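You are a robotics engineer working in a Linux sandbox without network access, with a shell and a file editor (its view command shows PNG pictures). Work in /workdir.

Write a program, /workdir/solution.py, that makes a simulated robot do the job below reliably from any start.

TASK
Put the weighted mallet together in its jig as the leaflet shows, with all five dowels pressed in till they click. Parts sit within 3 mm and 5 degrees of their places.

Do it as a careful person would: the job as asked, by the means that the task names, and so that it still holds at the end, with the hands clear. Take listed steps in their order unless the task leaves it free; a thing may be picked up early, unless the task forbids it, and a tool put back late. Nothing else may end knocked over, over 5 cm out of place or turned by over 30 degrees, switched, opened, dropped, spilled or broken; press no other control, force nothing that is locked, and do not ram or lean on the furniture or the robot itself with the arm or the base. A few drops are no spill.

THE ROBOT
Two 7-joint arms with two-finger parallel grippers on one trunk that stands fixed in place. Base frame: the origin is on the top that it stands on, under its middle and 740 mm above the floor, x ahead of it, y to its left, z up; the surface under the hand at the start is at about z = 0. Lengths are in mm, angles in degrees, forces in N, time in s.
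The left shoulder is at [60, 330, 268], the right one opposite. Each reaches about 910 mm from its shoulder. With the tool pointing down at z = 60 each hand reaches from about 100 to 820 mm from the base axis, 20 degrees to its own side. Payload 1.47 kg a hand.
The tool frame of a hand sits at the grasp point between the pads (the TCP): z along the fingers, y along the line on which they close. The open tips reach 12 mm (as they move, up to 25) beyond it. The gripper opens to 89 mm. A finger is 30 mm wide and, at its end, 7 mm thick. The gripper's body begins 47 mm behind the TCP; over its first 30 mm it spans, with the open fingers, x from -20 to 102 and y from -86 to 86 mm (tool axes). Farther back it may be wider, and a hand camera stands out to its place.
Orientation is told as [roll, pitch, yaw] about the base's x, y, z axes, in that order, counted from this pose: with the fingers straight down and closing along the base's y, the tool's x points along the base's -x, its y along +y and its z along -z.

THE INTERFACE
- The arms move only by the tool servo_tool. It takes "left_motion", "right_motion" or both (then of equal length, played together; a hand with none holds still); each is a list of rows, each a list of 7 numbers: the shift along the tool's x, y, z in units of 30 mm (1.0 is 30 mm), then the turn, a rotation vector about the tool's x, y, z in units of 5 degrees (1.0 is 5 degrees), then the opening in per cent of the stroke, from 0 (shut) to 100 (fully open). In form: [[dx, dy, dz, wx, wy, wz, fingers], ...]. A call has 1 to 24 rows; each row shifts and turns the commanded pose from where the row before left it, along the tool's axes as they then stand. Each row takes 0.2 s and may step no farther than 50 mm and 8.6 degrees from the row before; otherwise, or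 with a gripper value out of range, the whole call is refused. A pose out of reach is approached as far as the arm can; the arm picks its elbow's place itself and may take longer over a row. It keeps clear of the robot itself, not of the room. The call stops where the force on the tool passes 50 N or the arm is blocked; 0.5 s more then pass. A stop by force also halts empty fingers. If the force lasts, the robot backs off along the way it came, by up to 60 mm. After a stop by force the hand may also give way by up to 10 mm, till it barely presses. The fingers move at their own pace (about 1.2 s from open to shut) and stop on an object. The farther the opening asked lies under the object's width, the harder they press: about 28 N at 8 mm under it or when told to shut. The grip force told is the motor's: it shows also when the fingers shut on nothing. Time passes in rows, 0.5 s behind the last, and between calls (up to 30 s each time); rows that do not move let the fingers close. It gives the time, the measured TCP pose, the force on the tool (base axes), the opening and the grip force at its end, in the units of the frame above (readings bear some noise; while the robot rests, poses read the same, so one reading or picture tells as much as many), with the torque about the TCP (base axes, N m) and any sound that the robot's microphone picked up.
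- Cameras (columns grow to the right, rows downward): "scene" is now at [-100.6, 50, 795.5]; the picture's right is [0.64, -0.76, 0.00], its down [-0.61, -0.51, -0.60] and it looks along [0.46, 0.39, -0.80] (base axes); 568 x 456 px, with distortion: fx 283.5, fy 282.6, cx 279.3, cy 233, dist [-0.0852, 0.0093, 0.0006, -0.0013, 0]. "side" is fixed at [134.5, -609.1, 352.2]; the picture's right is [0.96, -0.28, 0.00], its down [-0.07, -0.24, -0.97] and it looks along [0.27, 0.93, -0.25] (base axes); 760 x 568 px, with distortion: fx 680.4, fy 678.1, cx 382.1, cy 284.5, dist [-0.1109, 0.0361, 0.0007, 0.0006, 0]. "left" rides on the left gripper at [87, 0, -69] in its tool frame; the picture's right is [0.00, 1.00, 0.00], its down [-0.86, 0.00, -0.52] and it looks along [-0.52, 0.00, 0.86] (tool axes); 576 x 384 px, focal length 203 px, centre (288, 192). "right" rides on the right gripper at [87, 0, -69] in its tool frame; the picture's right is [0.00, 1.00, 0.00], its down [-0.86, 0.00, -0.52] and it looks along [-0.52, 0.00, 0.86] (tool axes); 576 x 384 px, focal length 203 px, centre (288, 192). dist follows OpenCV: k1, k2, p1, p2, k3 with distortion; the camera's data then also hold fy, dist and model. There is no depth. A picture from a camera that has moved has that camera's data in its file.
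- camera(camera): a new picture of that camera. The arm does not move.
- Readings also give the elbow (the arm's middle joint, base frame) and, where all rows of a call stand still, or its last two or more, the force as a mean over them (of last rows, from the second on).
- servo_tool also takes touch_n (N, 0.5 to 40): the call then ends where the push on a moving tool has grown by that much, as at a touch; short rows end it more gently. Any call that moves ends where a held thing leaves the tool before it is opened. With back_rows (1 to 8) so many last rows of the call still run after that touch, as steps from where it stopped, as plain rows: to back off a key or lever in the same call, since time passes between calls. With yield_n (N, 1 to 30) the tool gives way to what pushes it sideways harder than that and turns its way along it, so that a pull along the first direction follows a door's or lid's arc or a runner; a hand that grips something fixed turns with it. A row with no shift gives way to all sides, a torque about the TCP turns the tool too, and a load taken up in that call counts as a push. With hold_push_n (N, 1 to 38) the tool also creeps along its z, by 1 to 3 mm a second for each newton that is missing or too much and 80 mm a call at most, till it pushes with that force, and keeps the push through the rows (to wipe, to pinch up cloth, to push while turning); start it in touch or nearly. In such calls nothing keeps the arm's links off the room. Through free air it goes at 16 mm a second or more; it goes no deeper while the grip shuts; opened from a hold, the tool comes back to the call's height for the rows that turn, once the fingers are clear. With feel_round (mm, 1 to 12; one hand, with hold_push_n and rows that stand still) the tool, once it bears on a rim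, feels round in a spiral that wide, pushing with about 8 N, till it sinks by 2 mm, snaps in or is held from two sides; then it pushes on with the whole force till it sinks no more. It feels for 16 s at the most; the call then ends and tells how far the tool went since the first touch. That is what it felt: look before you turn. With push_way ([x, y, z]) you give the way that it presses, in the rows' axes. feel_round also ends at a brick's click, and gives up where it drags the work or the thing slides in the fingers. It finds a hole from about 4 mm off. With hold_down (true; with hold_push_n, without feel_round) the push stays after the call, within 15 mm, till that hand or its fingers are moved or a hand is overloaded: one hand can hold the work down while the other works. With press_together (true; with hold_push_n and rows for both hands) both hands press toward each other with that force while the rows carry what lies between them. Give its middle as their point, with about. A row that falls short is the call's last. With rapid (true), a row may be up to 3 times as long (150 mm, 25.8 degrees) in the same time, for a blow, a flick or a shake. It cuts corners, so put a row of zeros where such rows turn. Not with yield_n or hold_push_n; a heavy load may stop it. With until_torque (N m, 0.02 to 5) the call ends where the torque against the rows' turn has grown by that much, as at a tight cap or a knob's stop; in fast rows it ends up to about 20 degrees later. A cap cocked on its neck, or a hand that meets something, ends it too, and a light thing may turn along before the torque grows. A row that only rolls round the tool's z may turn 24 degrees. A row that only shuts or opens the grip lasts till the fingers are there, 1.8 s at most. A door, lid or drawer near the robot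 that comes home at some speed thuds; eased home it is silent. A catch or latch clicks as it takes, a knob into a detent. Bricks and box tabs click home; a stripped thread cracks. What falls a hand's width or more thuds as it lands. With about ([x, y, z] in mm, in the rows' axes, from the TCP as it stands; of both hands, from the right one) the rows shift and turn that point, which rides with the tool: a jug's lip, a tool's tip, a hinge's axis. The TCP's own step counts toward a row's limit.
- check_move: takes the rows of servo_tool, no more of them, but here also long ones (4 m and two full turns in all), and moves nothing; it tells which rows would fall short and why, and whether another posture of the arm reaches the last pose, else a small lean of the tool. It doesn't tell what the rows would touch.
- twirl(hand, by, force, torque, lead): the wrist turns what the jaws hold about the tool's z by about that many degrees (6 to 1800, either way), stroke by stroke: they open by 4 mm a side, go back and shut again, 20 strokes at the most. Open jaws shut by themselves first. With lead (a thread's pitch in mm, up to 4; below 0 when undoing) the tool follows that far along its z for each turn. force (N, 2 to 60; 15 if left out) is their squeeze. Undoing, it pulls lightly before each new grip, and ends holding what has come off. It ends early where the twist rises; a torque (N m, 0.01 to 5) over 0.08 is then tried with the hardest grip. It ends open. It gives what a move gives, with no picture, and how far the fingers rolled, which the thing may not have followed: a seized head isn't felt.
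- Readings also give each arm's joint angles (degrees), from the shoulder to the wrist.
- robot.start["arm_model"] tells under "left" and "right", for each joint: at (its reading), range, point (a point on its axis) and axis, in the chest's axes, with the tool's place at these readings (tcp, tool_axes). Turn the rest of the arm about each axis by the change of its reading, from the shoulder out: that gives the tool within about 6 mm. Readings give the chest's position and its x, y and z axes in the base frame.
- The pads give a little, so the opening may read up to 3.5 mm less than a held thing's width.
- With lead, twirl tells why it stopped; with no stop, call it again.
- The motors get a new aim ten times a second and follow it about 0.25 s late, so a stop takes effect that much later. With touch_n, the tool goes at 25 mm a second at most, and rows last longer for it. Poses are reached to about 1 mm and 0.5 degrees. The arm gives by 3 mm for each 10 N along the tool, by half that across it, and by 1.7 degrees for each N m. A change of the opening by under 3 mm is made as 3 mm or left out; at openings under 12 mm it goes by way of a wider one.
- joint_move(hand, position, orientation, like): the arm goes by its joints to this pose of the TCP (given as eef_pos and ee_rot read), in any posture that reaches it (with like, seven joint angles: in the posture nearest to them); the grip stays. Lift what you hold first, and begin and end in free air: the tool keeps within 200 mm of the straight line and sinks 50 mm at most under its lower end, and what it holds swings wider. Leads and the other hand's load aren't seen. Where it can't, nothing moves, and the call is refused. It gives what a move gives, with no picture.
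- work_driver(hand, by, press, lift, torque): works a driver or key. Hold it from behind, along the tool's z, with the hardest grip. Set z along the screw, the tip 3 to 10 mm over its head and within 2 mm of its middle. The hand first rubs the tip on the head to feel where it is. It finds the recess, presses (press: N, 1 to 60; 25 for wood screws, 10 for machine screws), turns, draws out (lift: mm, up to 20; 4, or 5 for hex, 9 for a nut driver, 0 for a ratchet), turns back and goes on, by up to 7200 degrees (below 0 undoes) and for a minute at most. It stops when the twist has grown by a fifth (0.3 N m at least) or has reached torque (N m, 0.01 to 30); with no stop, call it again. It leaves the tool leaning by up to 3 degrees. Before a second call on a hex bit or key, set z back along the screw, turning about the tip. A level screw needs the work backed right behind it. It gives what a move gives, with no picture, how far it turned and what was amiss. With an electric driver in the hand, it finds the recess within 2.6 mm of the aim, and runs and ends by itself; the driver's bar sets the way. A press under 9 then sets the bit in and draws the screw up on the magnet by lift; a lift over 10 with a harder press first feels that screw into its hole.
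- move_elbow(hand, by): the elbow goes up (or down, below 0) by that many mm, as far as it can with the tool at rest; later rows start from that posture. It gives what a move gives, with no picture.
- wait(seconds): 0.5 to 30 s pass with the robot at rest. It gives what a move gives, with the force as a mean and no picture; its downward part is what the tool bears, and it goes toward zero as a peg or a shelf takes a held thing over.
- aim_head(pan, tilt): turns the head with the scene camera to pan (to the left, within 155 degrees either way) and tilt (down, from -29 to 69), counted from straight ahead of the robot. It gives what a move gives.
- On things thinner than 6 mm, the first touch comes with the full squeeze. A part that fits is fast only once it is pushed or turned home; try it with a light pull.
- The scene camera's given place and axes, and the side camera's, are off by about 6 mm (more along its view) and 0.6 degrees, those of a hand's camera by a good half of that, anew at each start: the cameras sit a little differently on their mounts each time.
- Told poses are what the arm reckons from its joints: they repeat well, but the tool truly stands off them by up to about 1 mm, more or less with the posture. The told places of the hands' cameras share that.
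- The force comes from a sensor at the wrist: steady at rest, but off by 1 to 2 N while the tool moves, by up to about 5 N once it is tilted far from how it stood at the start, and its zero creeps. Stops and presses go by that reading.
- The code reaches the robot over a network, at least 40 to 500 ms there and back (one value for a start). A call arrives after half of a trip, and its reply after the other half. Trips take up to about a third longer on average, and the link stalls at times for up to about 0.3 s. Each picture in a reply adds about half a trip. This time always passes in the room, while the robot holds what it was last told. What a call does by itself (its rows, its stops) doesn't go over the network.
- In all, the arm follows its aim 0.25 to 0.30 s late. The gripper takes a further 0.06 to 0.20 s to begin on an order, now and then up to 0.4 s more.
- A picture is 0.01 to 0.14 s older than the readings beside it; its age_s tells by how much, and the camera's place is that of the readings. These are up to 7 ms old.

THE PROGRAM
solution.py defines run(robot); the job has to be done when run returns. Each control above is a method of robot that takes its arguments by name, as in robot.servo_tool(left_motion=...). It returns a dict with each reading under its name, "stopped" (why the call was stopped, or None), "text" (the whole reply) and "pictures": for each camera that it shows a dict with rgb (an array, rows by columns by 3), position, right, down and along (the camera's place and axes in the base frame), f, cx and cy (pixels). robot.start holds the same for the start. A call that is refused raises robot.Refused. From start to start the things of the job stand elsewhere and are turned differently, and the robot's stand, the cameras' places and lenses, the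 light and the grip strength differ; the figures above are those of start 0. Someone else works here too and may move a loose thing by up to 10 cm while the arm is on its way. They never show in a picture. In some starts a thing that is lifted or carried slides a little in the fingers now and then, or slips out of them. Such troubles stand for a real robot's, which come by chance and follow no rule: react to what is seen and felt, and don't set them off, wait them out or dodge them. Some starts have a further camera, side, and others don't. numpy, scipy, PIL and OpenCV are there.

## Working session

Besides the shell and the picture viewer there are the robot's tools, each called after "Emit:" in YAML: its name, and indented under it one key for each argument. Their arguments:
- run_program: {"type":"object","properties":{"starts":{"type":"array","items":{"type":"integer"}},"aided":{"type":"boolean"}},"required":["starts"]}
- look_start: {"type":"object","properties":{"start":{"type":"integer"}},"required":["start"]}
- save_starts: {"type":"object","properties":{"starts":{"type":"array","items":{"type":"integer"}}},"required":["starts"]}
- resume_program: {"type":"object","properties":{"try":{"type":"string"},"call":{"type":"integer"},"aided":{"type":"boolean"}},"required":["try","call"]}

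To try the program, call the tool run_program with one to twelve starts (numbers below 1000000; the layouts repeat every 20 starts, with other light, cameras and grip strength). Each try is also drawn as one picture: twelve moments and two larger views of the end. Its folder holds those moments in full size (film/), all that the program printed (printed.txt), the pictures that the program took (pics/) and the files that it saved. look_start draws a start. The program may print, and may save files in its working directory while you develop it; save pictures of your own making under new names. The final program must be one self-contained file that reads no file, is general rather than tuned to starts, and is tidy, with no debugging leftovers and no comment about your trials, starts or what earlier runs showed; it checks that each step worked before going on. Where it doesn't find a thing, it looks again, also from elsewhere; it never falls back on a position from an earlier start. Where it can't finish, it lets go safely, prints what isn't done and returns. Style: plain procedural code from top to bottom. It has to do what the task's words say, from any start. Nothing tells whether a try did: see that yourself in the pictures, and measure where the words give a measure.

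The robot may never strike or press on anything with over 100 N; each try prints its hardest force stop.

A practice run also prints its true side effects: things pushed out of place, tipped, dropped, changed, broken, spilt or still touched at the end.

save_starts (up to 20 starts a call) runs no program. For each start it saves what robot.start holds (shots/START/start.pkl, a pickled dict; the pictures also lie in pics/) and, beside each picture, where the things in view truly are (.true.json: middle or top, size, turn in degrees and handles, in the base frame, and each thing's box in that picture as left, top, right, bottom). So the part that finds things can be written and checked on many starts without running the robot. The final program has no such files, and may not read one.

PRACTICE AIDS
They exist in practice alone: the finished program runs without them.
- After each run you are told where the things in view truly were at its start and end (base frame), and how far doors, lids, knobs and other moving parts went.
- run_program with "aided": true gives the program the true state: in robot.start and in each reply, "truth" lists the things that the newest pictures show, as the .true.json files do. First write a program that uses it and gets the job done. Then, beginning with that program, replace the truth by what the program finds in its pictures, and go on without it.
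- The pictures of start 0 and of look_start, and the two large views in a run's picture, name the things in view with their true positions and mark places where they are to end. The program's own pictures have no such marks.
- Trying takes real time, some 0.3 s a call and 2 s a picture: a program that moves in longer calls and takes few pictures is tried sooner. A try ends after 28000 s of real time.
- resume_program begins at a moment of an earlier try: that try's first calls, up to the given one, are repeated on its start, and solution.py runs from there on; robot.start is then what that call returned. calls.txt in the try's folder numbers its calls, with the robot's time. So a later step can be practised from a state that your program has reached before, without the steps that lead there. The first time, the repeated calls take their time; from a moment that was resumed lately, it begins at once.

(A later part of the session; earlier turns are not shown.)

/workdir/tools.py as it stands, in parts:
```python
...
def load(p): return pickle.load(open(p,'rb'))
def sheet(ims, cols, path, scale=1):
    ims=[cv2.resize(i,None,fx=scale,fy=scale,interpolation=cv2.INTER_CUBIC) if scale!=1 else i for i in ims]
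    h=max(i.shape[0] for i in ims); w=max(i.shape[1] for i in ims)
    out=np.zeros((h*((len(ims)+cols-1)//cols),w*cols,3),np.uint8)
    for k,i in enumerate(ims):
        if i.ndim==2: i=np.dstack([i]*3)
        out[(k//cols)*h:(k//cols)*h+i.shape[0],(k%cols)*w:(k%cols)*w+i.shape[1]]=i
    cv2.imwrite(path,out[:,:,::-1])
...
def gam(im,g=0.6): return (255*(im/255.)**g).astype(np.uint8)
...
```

```bash
cd /workdir; cat tools.py; cat lay.py; cat base.py | head -150; cat show.sh; ls runs runs/004_start0 | head -120
```

```text
import pickle, numpy as np, cv2
def load(p): return pickle.load(open(p,'rb'))
def sheet(ims, cols, path, scale=1):
    ims=[cv2.resize(i,None,fx=scale,fy=scale,interpolation=cv2.INTER_CUBIC) if scale!=1 else i for i in ims]
    h=max(i.shape[0] for i in ims); w=max(i.shape[1] for i in ims)
    out=np.zeros((h*((len(ims)+cols-1)//cols),w*cols,3),np.uint8)
    for k,i in enumerate(ims):
        if i.ndim==2: i=np.dstack([i]*3)
        out[(k//cols)*h:(k//cols)*h+i.shape[0],(k%cols)*w:(k%cols)*w+i.shape[1]]=i
    cv2.imwrite(path,out[:,:,::-1])
def project(pic,P):
    d=P-np.array(pic['position']);z=d@np.array(pic['along'])
    z=np.where(z>1,z,np.nan)
    x=d@np.array(pic['right'])/z;y=d@np.array(pic['down'])/z
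    if 'dist' in pic:
        k1,k2,p1,p2,k3=pic['dist'];r2=x*x+y*y;k=1+k1*r2+k2*r2*r2+k3*r2**3
        x,y=x*k+2*p1*x*y+p2*(r2+2*x*x),y*k+p1*(r2+2*y*y)+2*p2*x*y
    return np.stack([pic['f']*x+pic['cx'],pic.get('fy',pic['f'])*y+pic['cy']],-1)
def ortho(pic,x0,x1,y0,y1,z,res):
    xs=np.arange(x1,x0,-res);ys=np.arange(y1,y0,-res)
    X,Y=np.meshgrid(xs,ys,indexing='ij')
    uv=np.nan_to_num(project(pic,np.dstack([X,Y,np.full_like(X,z,dtype=float)])),nan=-10).astype(np.float32)
    return cv2.remap(pic['rgb'],uv[...,0],uv[...,1],cv2.INTER_CUBIC)
def gam(im,g=0.6): return (255*(im/255.)**g).astype(np.uint8)
def gridded(pic,x0,x1,y0,y1,z,res,step=20,g=0.7):
    im=gam(ortho(pic,x0,x1,y0,y1,z,res),g).copy()
    for x in range(int(np.ceil(x0/step))*step,int(x1),step):
        r=int(round((x1-x)/res));cv2.line(im,(0,r),(14,r),(0,0,255),1);cv2.putText(im,str(x),(16,r+4),0,0.4,(0,0,255))
    for y in range(int(np.ceil(y0/step))*step,int(y1),step):
        c=int(round((y1-y)/res));cv2.line(im,(c,0),(c,14),(0,0,255),1);cv2.putText(im,str(y),(c-12,26),0,0.4,(0,0,255))
    return im
import re,ast,numpy as np,cv2
txt=open('starts.txt').read().split('--- ')[1:]
L={}
for t in txt:
    ls=t.split('\n');s=int(ls[0].split()[0]);items=[]
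    for l in ls[2:]:
        m=re.match(r'\s+([a-z ]+) (\[.*?\]) (\[.*?\]) (\S+)',l)
        if m: items.append((m[1],ast.literal_eval(m[2]),ast.literal_eval(m[3]),float(m[4])))
    L[s]=items
if __name__=='__main__':
    ims=[]
    for s,items in L.items():
        im=np.full((330,460,3),255,np.uint8);sc=0.4
        def P(x,y): return (int((820-y)*sc),int((760-x)*sc))
        def box(x,y,a,b,yaw,c):
            t=np.radians(yaw);R=np.array([[np.cos(t),-np.sin(t)],[np.sin(t),np.cos(t)]])
            pts=np.array([[a,b],[a,-b],[-a,-b],[-a,b]])/2@R.T+[x,y]
            cv2.polylines(im,[np.array([P(*p) for p in pts])],True,c,1,cv2.LINE_AA)
        d=[i[1] for i in items if i[0]=='dowel']
        if d:
            kx=380 if min(abs(np.array([p[0] for p in d])[:,None]-np.array([308,344,380,416,452])).min(1))<2 else 330
            p=d[0];i=round((p[0]-kx+72)/36);ky=p[1]-(22 if i%2==0 else -22)
            jx,jy=kx+85,ky+160
            box(kx,ky,176,72,0,(0,120,200));box(jx-88.5,jy,273,170,0,(0,120,200));cv2.line(im,P(0,jy+390),P(760,jy+390),(0,0,0))
        for n,p,sz,yaw in items:
            box(p[0],p[1],sz[0],sz[1],yaw,{'red cheek':(0,0,255),'marked cheek':(0,0,0),'brass weight':(0,200,200),'core block':(0,160,0),'mallet handle':(255,0,0)}.get(n,(150,150,150)))
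        cv2.circle(im,P(60,330),25,(0,0,0));cv2.circle(im,P(60,-330),25,(0,0,0));cv2.circle(im,P(0,0),15,(0,0,0));cv2.circle(im,P(60,330),int(215*sc),(200,200,255));cv2.circle(im,P(60,330),int(700*sc),(200,200,255))
        cv2.putText(im,str(s),(5,20),0,0.7,(0,0,0));cv2.rectangle(im,(0,0),(459,329),(0,0,0));ims.append(im)
    cv2.imwrite('v/lay.png',np.vstack([np.hstack(ims[i:i+4]) for i in range(0,20,4)]))
import math, pickle
import numpy as np, cv2
from scipy.spatial.transform import Rotation as Rot
R0 = np.diag([-1.0, 1.0, -1.0])
CAM_P = np.array([87.0, 0, -69.0])
def rpy(r, p, y):
    return Rot.from_euler('xyz', [r, p, y], degrees=True).as_matrix() @ R0
S = {}
def note(r):
    S['r'] = r
    return r
def pose(h):
    r = S['r']
    return np.array(r[h + '_eef_pos'], float), rpy(*r[h + '_ee_rot'])
def rows_to(p0, R0_, p1, R1, g, step=40.0, turn=8.0):
    rv = Rot.from_matrix(R0_.T @ R1).as_rotvec()
    n = max(1, math.ceil(np.linalg.norm(p1 - p0) / step), math.ceil(np.degrees(np.linalg.norm(rv)) / turn))
    rows = []
    for i in range(n):
        Ri = R0_ @ Rot.from_rotvec(rv * i / n).as_matrix()
        d = Ri.T @ (p1 - p0) / n
        rows.append([*(d / 30).tolist(), *(np.degrees(rv) / n / 5).tolist(), g])
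    return rows
def go(robot, h, p, R, g=100, **kw):
    p0, Ra = pose(h)
    rows = rows_to(p0, Ra, np.array(p, float), R, g, kw.pop('step', 40.0))
    while rows:
        r = note(robot.servo_tool(**{h + '_motion': rows[:24]}, **kw))
        rows = rows[24:]
        if r['stopped']:
            print('stopped', r['stopped']); break
    print('go', h, np.round(p, 1), '->', r[h + '_eef_pos'], r[h + '_ee_rot'], r[h + '_joint angles'], 'F', r[h+'_contact_force'], 'gap', r[h+'_finger_gap'], 't', r['time_s'], list(r.get('pictures', {})))
    return r
N = [0]
def snap(robot, cam, name):
    r = robot.camera(camera=cam)
    pic = r['pictures'][cam]
    pickle.dump({'pic': pic, 'r': {k: v for k, v in S['r'].items() if k != 'pictures'}, 'truth': r.get('truth')}, open(f'{name}.pkl', 'wb'))
    return r
def fk(h, q):
    m = S['model'][h]; chest = np.array([0, 0, 268.0])
    R = np.eye(3); t = np.zeros(3); pts = []; ax = []; Rs = []
    for i in range(7):
        a = np.array(m['axis'][i]); a /= np.linalg.norm(a); p = np.array(m['point'][i])
        pts.append(R @ p + t + chest); ax.append(R @ a)
        Ri = cv2.Rodrigues(a * np.radians(q[i] - m['at'][i]))[0]
        t = t + R @ (p - Ri @ p); R = R @ Ri
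    return R @ np.array(m['tcp']) + t + chest, R @ np.array(m['tool_axes']).T, np.array(pts), np.array(ax)
def ik(h, p, R, seed, W=(1, 1, 1, 1, 1, 1, 1)):
    q = np.array(seed, float); W = np.array(W, float)
    for it in range(100):
        pp, RR, pts, ax = fk(h, q)
        e = np.r_[(p - pp) / 300, Rot.from_matrix(R @ RR.T).as_rotvec()]
        if np.abs(e).max() < 1e-4: return q
        J = np.vstack([np.cross(ax, pp - pts).T / 300, ax.T]) * W
        dq = W * (J.T @ np.linalg.solve(J @ J.T + 1e-4 * np.eye(6), e))
        q += np.degrees(dq) * min(1, 0.3 / np.abs(dq).max())
    return None
def upright(h, p, R, j3=0.0):
    s = -1 if h == 'left' else 1
    phi = math.degrees(math.atan2(p[1] + s * 330, p[0] - 60))
    yaw = math.degrees(math.atan2(R[1, 0], R[0, 0]))
    j7 = s * ((phi - yaw + 180) % 360 - 180)
    return ik(h, np.array(p, float), R, [s * phi - j3, 0, j3, 130, 0, 50, j7], (1, 1, 0, 1, 1, 1, 1))
def eul(R):
    return Rot.from_matrix(R @ R0.T).as_euler('xyz', degrees=True)
def jm(robot, h, p, R, like=None):
    if like is None: like = upright(h, p, R)
    t0 = S['r']['time_s']
    try:
        r = note(robot.joint_move(hand=h, position=[float(v) for v in p], orientation=eul(R).tolist(), like=[float(v) for v in like]))
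    except robot.Refused as e:
        print('REFUSED', p, np.round(like), e); return None
    print('jm', h, np.round(p, 1), np.round(like, 1), '->', r[h + '_eef_pos'], r[h + '_ee_rot'], r[h + '_joint angles'], 'dt', round(r['time_s'] - t0, 1), r['stopped'])
    return r
grep -v -E '^(left_|right_|chest|head|time_s|jm |left joints|stopped in|down|grip|up |the left|stops so)' $1/printed.txt | sed -E "s/the force on the tool changed by as much as was asked; the commanded pose now lies on the row.s line, as far along as the tool got/TOUCH/g; s/ \| None \| \{\}//; s/'stopped in row[^}]*//; s/'stops so far': '[^']*'//; s/ M \[[^]]*\]//; s/\.0\b//g; s/ gf [0-9.]+//" | cut -c1-230
runs:
002_start1
003_start0
004_start0
005_start20

runs/004_start0:
block0_a.pkl
block0_b.pkl
block0_c.pkl
block0_d.pkl
block0_e.pkl
block0_f.pkl
block0_g.pkl
block0_h.pkl
block0_i.pkl
block1_a.pkl
block1_b.pkl
block1_c.pkl
block1_d.pkl
block1_e.pkl
block1_f.pkl
block1_g.pkl
block1_h.pkl
block1_i.pkl
brass0_a.pkl
brass0_b.pkl
brass0_c.pkl
brass0_d.pkl
brass0_e.pkl
brass0_f.pkl
brass0_g.pkl
brass0_h.pkl
brass0_i.pkl
calls.txt
dowel0_a.pkl
dowel0_b.pkl
dowel0_c.pkl
dowel0_d.pkl
dowel0_e.pkl
dowel0_f.pkl
dowel0_g.pkl
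dowel0_h.pkl
dowel0_i.pkl
dowel1_a.pkl
dowel1_b.pkl
dowel1_c.pkl
dowel1_d.pkl
dowel1_e.pkl
dowel1_f.pkl
dowel1_g.pkl
dowel1_h.pkl
dowel1_i.pkl
dowel2_a.pkl
dowel2_b.pkl
dowel2_c.pkl
dowel2_d.pkl
dowel2_e.pkl
dowel2_f.pkl
dowel2_g.pkl
dowel2_h.pkl
dowel2_i.pkl
dowel3_a.pkl
dowel3_b.pkl
dowel3_c.pkl
dowel3_d.pkl
dowel3_e.pkl
dowel3_f.pkl
dowel3_g.pkl
dowel3_h.pkl
dowel3_i.pkl
dowel4_a.pkl
dowel4_b.pkl
dowel4_c.pkl
dowel4_d.pkl
dowel4_e.pkl
dowel4_f.pkl
dowel4_g.pkl
dowel4_h.pkl
dowel4_i.pkl
film
film.png
handle_a.pkl
handle_b.pkl
handle_c.pkl
handle_d.pkl
handle_e.pkl
handle_f.pkl
handle_g.pkl
handle_h.pkl
handle_i.pkl
marked_a.pkl
marked_b.pkl
marked_c.pkl
marked_d.pkl
marked_e.pkl
marked_f.pkl
marked_g.pkl
marked_h.pkl
marked_i.pkl
pics
printed.txt
solution.py
```

View /workdir/start0/pics/000_scene.png

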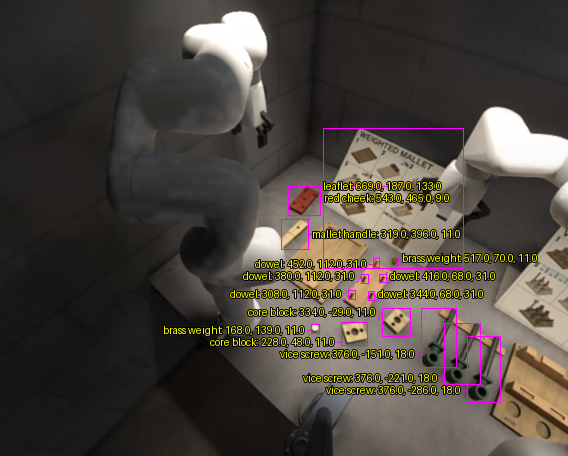

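View /workdir/v/lay.png

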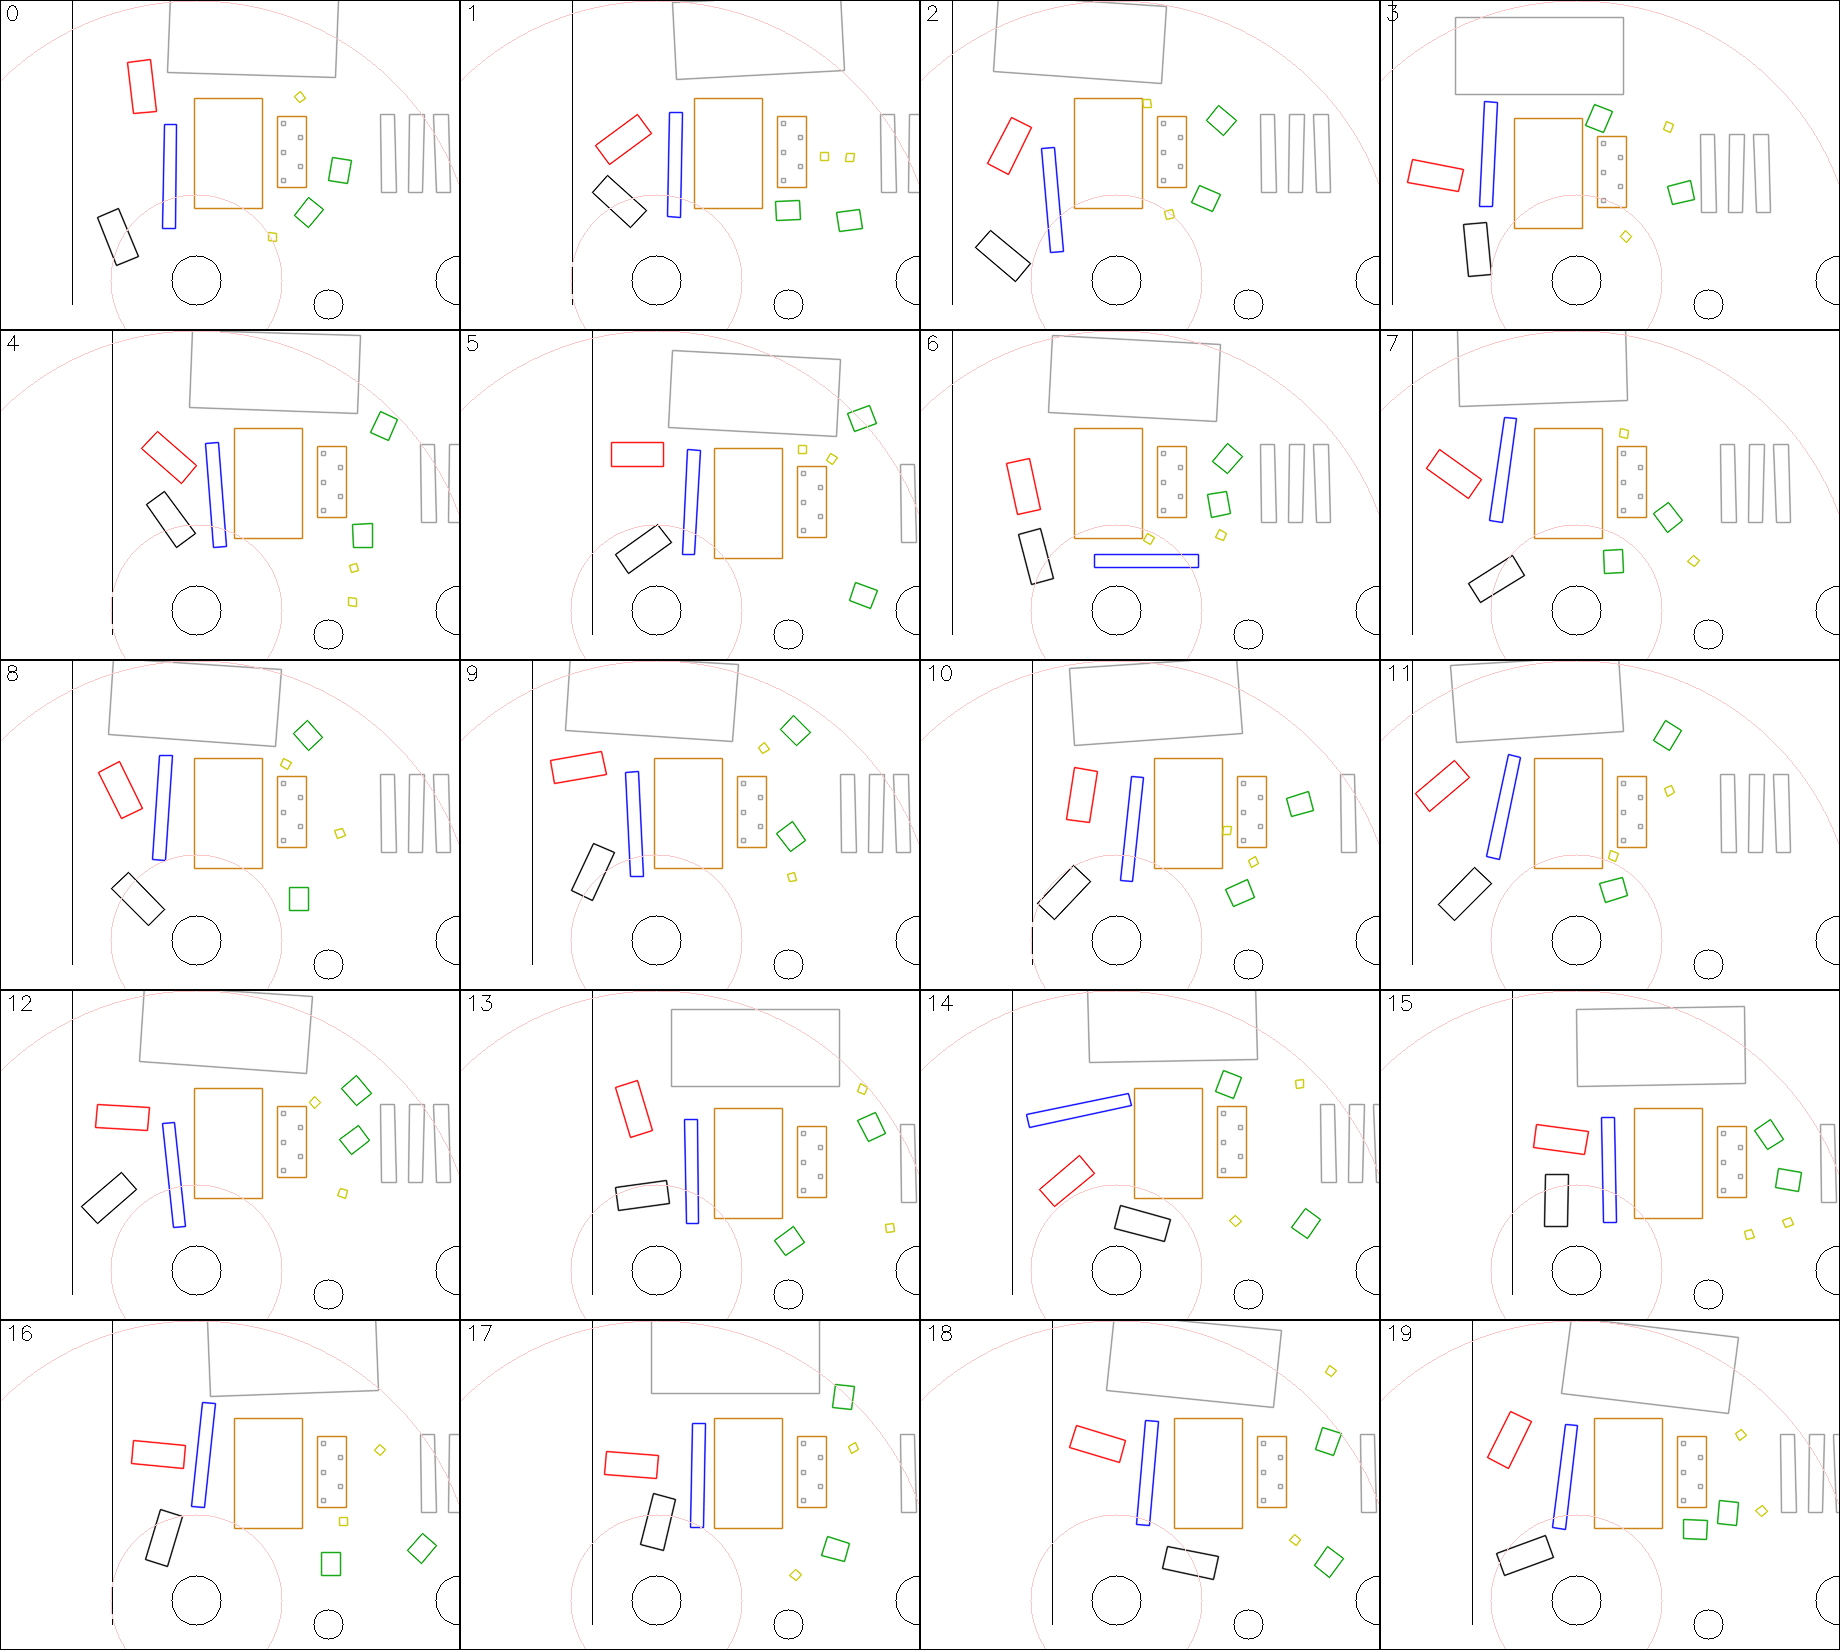

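```bash
cd /workdir; ls -t v | head -60; cat ex4.py; ls runs/003_start0
```

```text
a.png
lay.png
b.png
scenes1.png
scenes0.png
def say(tag, r, h='left'):
    print(tag, r[h + '_eef_pos'], r[h + '_ee_rot'], 'F', r[h + '_contact_force'], 'M', r[h + '_moment'], 'gap', r[h + '_finger_gap'], 'gf', r[h + '_grasp_force'], 't', r['time_s'], '|', r['stopped'], '|', {k: v for k, v in r.items() if not k.startswith(('left', 'right', 'chest', 'head')) and k not in ('text', 'truth', 'pictures', 'time_s', 'stopped')})
def dz(robot, d, g, step=20.0, **kw):
    n = max(1, math.ceil(abs(d) / step))
    return note(robot.servo_tool(left_motion=[[0, 0, d / n / 30, 0, 0, 0, g]] * n, **kw))
def tr(r, name):
    print('   truth', [(t.get('name'), t.get('middle'), t.get('turn')) if 0 else {k: v for k, v in t.items() if k != 'box'} for t in r['truth'] if name in str(t)])
def pick(robot, name, p, yaw, z, g0, g1, hz=70):
    jm(robot, 'left', [p[0], p[1], 200], rpy(0, 0, yaw))
    dz(robot, 200 - z - hz, g0, 40); snap(robot, 'left', name + '_a')
    say('down', dz(robot, hz, g0)); snap(robot, 'left', name + '_b')
    say('grip', dz(robot, 0, g1)); snap(robot, 'left', name + '_c')
    say('up', dz(robot, z - 150, g1)); snap(robot, 'left', name + '_d')
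def put(robot, name, p, yaw, z, g1, g2, drop, push=10, feel=3):
    jm(robot, 'left', [p[0], p[1], 150], rpy(0, 0, yaw)); snap(robot, 'left', name + '_e')
    say('hover', dz(robot, 150 - z - drop - 5, g1)); snap(robot, 'left', name + '_f')
    r = dz(robot, drop + 8, g1, 2.0 if drop < 38 else 3.0, touch_n=5); say('touch', r); snap(robot, 'left', name + '_g')
    if r['left_eef_pos'][2] > z + drop * 0.7:
        r = note(robot.servo_tool(left_motion=[[0, 0, 0, 0, 0, 0, g1]] * 3, hold_push_n=push, feel_round=feel)); say('feel', r); print(r['text'])
    else:
        r = note(robot.servo_tool(left_motion=[[0, 0, 0, 0, 0, 0, g1]] * 6, hold_push_n=push)); say('push', r); print(r['text'])
    snap(robot, 'left', name + '_h')
    say('open', dz(robot, 0, g2))
    dz(robot, -80, g2); r = snap(robot, 'left', name + '_i'); tr(r, name[:3])

def dws(robot):
    print('   dowels', [(t['centre'], t['foot_top_z'], t['tilt']) for t in robot.camera(camera='left')['truth'] if t['name'] == 'dowel'])
def run(robot):
    note(robot.start); S['model'] = pickle.load(open('/workdir/shots/0/start.pkl', 'rb'))['arm_model'] if 'arm_model' not in robot.start else robot.start['arm_model']
    go(robot, 'right', [300, -430, 330], rpy(0, 0, 0))
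    jm(robot, 'left', [400, 240, 300], rpy(0, 0, 180))
    J = np.array([465, 250.0])
    pick(robot, 'marked', (168, 526), 202, 32, 90, 0)
    put(robot, 'marked', J, 270, 40, 0, 80, 8)
    for i, (d, t) in enumerate([((308, 112), (-19.5, 41)), ((344, 68), (-19.5, -41)), ((380, 112), (0, 0)), ((416, 68), (19.5, 41)), ((452, 112), (19.5, -41))]):
        pick(robot, f'dowel{i}', d, 180, 62, 35, 0)
        p = J + t
        jm(robot, 'left', [p[0], p[1], 150], rpy(0, 0, 180))
        say('hover', dz(robot, 60, 0)); dws(robot)
        if i < 2:
            for F in (8, 12, 16, 20, 24, 28, 32):
                r = note(robot.servo_tool(left_motion=[[0, 0, 0, 0, 0, 0, 0]] * 10, hold_push_n=F)); say(f'push{F}', r); dws(robot)
                if 'heard' in r: break
        else:
            r = dz(robot, 20, 0, 2.0, touch_n=4); say('touch', r)
            if r['left_eef_pos'][2] > 80:
                r = note(robot.servo_tool(left_motion=[[0, 0, 0, 0, 0, 0, 0]] * 3, hold_push_n=10, feel_round=3)); say('feel', r)
            dz(robot, 0, 25); dz(robot, S['r']['left_eef_pos'][2] - 103, 25); dz(robot, 0, 0); dws(robot)
            if i == 2:
                say('touch', dz(robot, 14, 0, 2.0, touch_n=3))
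                for F in (8, 12, 16, 20, 24, 28, 32, 38):
                    r = note(robot.servo_tool(left_motion=[[0, 0, 0, 0, 0, 0, 0]] * 10, hold_push_n=F)); say(f'tip{F}', r); dws(robot)
            elif i == 3:
                say('touch30', dz(robot, 26, 0, 2.0, touch_n=30)); dws(robot)
            else:
                say('touch', dz(robot, 14, 0, 2.0, touch_n=3))
                r = note(robot.servo_tool(left_motion=[[0, 0, 0, 0, 0, 0, 0]] * 12, hold_push_n=30)); say('tip30', r); dws(robot)
        dz(robot, 0, 25 if i < 2 else 0); dz(robot, -70, 25 if i < 2 else 0); dws(robot); snap(robot, 'left', f'dowel{i}_i')
    pick(robot, 'handle', (319 + 15, 396 - 0.3), 179, 30, 70, 0)
    put(robot, 'handle', J + (-80, 0), 180, 56, 0, 55, 20)
    pick(robot, 'block0', (228, 48), -129 + 360, 32, 90, 0)
    put(robot, 'block0', J + (0, 41), 270, 58, 0, 75, 40)
    pick(robot, 'block1', (334, -29), 80, 32, 90, 0)
    put(robot, 'block1', J + (0, -41), 270, 58, 0, 75, 40)
    pick(robot, 'brass0', (517, 70), 180, 34, 50, 0)
    put(robot, 'brass0', J + (0, 41), 180, 74, 0, 33, 8)
    pick(robot, 'brass1', (168, 139), 180, 34, 50, 0)
    put(robot, 'brass1', J + (0, -41), 180, 74, 0, 33, 8)
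    pick(robot, 'red', (543, 465), 186, 27, 90, 0)
    put(robot, 'red', J, 270, 75, 0, 75, 18)
    jm(robot, 'left', [400, 240, 150], rpy(0, 0, 180)); snap(robot, 'left', 'end')
bl0.pkl
bl1.pkl
calls.txt
d13.pkl
d3.pkl
d9.pkl
film
film.png
g0.pkl
g100.pkl
g11.pkl
g22.pkl
g35.pkl
g45.pkl
g65.pkl
g75.pkl
han0.pkl
han1.pkl
han2.pkl
j0.pkl
j0b.pkl
j1.pkl
j10.pkl
j11.pkl
j12.pkl
j13.pkl
j14.pkl
j15.pkl
j16.pkl
j2.pkl
j3.pkl
j4.pkl
j5.pkl
j6.pkl
j7.pkl
j8.pkl
j9.pkl
mk0.pkl
mk1.pkl
pics
printed.txt
red0.pkl
red1.pkl
s13.pkl
s3.pkl
s9.pkl
solution.py
w0.pkl
```

```bash
cd /workdir; python -c "
from tools import *
ims=[]
for s in (0,5,13,18):
    st=load(f'shots/{s}/start.pkl')
    ims+= [gam(st['pictures'][c]['rgb'],0.7) for c in ('left','right')]
    print(s, st['left_eef_pos'], st['left_ee_rot'], st['right_eef_pos'], st['right_ee_rot'], list(st['pictures']), st['head pan, tilt'])
sheet(ims,2,'v/a.png')
print([k for k in st])
for s in range(20):
    st=load(f'shots/{s}/start.pkl'); print(s, st['left_eef_pos'], st['right_eef_pos'], list(st['pictures']), st['head pan, tilt'])
"
```

```text
0 [357.8, 538.7, 355.8] [0.0, 0.0, 0.0] [532.2, 28.4, 263.8] [-0.1, 0.0, 0.0] ['scene', 'right', 'left', 'side'] [40.1, 53.0]
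5 [419.6, 196.6, 312.1] [0.0, 0.0, 0.0] [446.0, -123.2, 267.3] [0.0, 0.0, 0.0] ['scene', 'right', 'left', 'side'] [14.1, 65.0]
13 [473.7, 245.7, 246.9] [0.0, 0.0, 0.0] [441.5, -141.0, 291.9] [0.0, 0.0, -0.1] ['scene', 'right', 'left', 'side'] [12.7, 62.5]
18 [366.7, 137.8, 327.1] [0.0, -0.1, 0.1] [436.3, -250.9, 256.2] [0.0, 0.0, 0.0] ['scene', 'right', 'left', 'side'] [10.0, 62.5]
['stopped', 'text', 'time_s', 'left_eef_pos', 'left_ee_rot', 'left_contact_force', 'left_moment', 'left_finger_gap', 'left_grasp_force', 'left_joint angles', 'left_elbow', 'right_eef_pos', 'right_ee_rot', 'right_contact_force', 'right_moment', 'right_finger_gap', 'right_grasp_force', 'right_joint angles', 'right_elbow', 'chest position', 'chest axes', 'head pan, tilt', 'pictures', 'arm_model']
0 [357.8, 538.7, 355.8] [532.2, 28.4, 263.8] ['scene', 'right', 'left', 'side'] [40.1, 53.0]
1 [398.5, 235.4, 271.6] [379.4, -97.8, 304.0] ['scene', 'right', 'left', 'side'] [18.2, 62.0]
2 [421.0, 466.3, 317.0] [390.6, 29.2, 314.5] ['scene', 'right', 'left', 'side'] [31.4, 50.2]
3 [385.3, 512.2, 292.6] [458.7, 62.2, 256.9] ['scene', 'right', 'left', 'side'] [35.7, 56.8]
4 [428.3, 317.8, 255.8] [520.5, -18.4, 259.8] ['scene', 'right', 'left', 'side'] [10.2, 64.0]
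5 [419.6, 196.6, 312.1] [446.0, -123.2, 267.3] ['scene', 'right', 'left', 'side'] [14.1, 65.0]
6 [442.9, 462.7, 279.0] [455.9, 80.5, 288.3] ['scene', 'right', 'left', 'side'] [31.5, 58.8]
7 [296.0, 413.6, 269.5] [387.6, 54.2, 294.0] ['scene', 'right', 'left', 'side'] [44.1, 59.1]
8 [362.6, 513.6, 311.9] [461.6, 31.7, 293.9] ['scene', 'right', 'left', 'side'] [29.6, 59.3]
9 [368.0, 487.5, 341.5] [462.7, 6.4, 329.6] ['scene', 'right', 'left', 'side'] [24.6, 58.2]
10 [369.8, 392.5, 288.0] [460.7, 39.9, 341.9] ['scene', 'right', 'left', 'side'] [34.0, 57.0]
11 [399.8, 500.9, 284.5] [383.5, 77.5, 307.4] ['scene', 'right', 'left', 'side'] [34.2, 56.6]
12 [399.1, 465.8, 312.9] [462.1, -7.7, 310.3] ['scene', 'right', 'left', 'side'] [23.4, 58.8]
13 [473.7, 245.7, 246.9] [441.5, -141.0, 291.9] ['scene', 'right', 'left', 'side'] [12.7, 62.5]
14 [414.4, 330.6, 248.2] [389.6, -40.4, 284.1] ['scene', 'right', 'left', 'side'] [21.4, 61.6]
15 [466.1, 314.7, 259.8] [455.6, -188.0, 270.3] ['scene', 'right', 'left', 'side'] [6.4, 64.6]
16 [433.1, 414.9, 356.1] [462.6, -22.8, 311.0] ['scene', 'right', 'left', 'side'] [12.6, 61.2]
17 [380.7, 263.2, 325.9] [377.3, -105.2, 337.3] ['scene', 'right', 'left', 'side'] [15.1, 63.5]
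18 [366.7, 137.8, 327.1] [436.3, -250.9, 256.2] ['scene', 'right', 'left', 'side'] [10.0, 62.5]
19 [459.8, 479.7, 291.6] [491.6, -33.4, 281.7] ['scene', 'right', 'left', 'side'] [13.8, 53.2]
```

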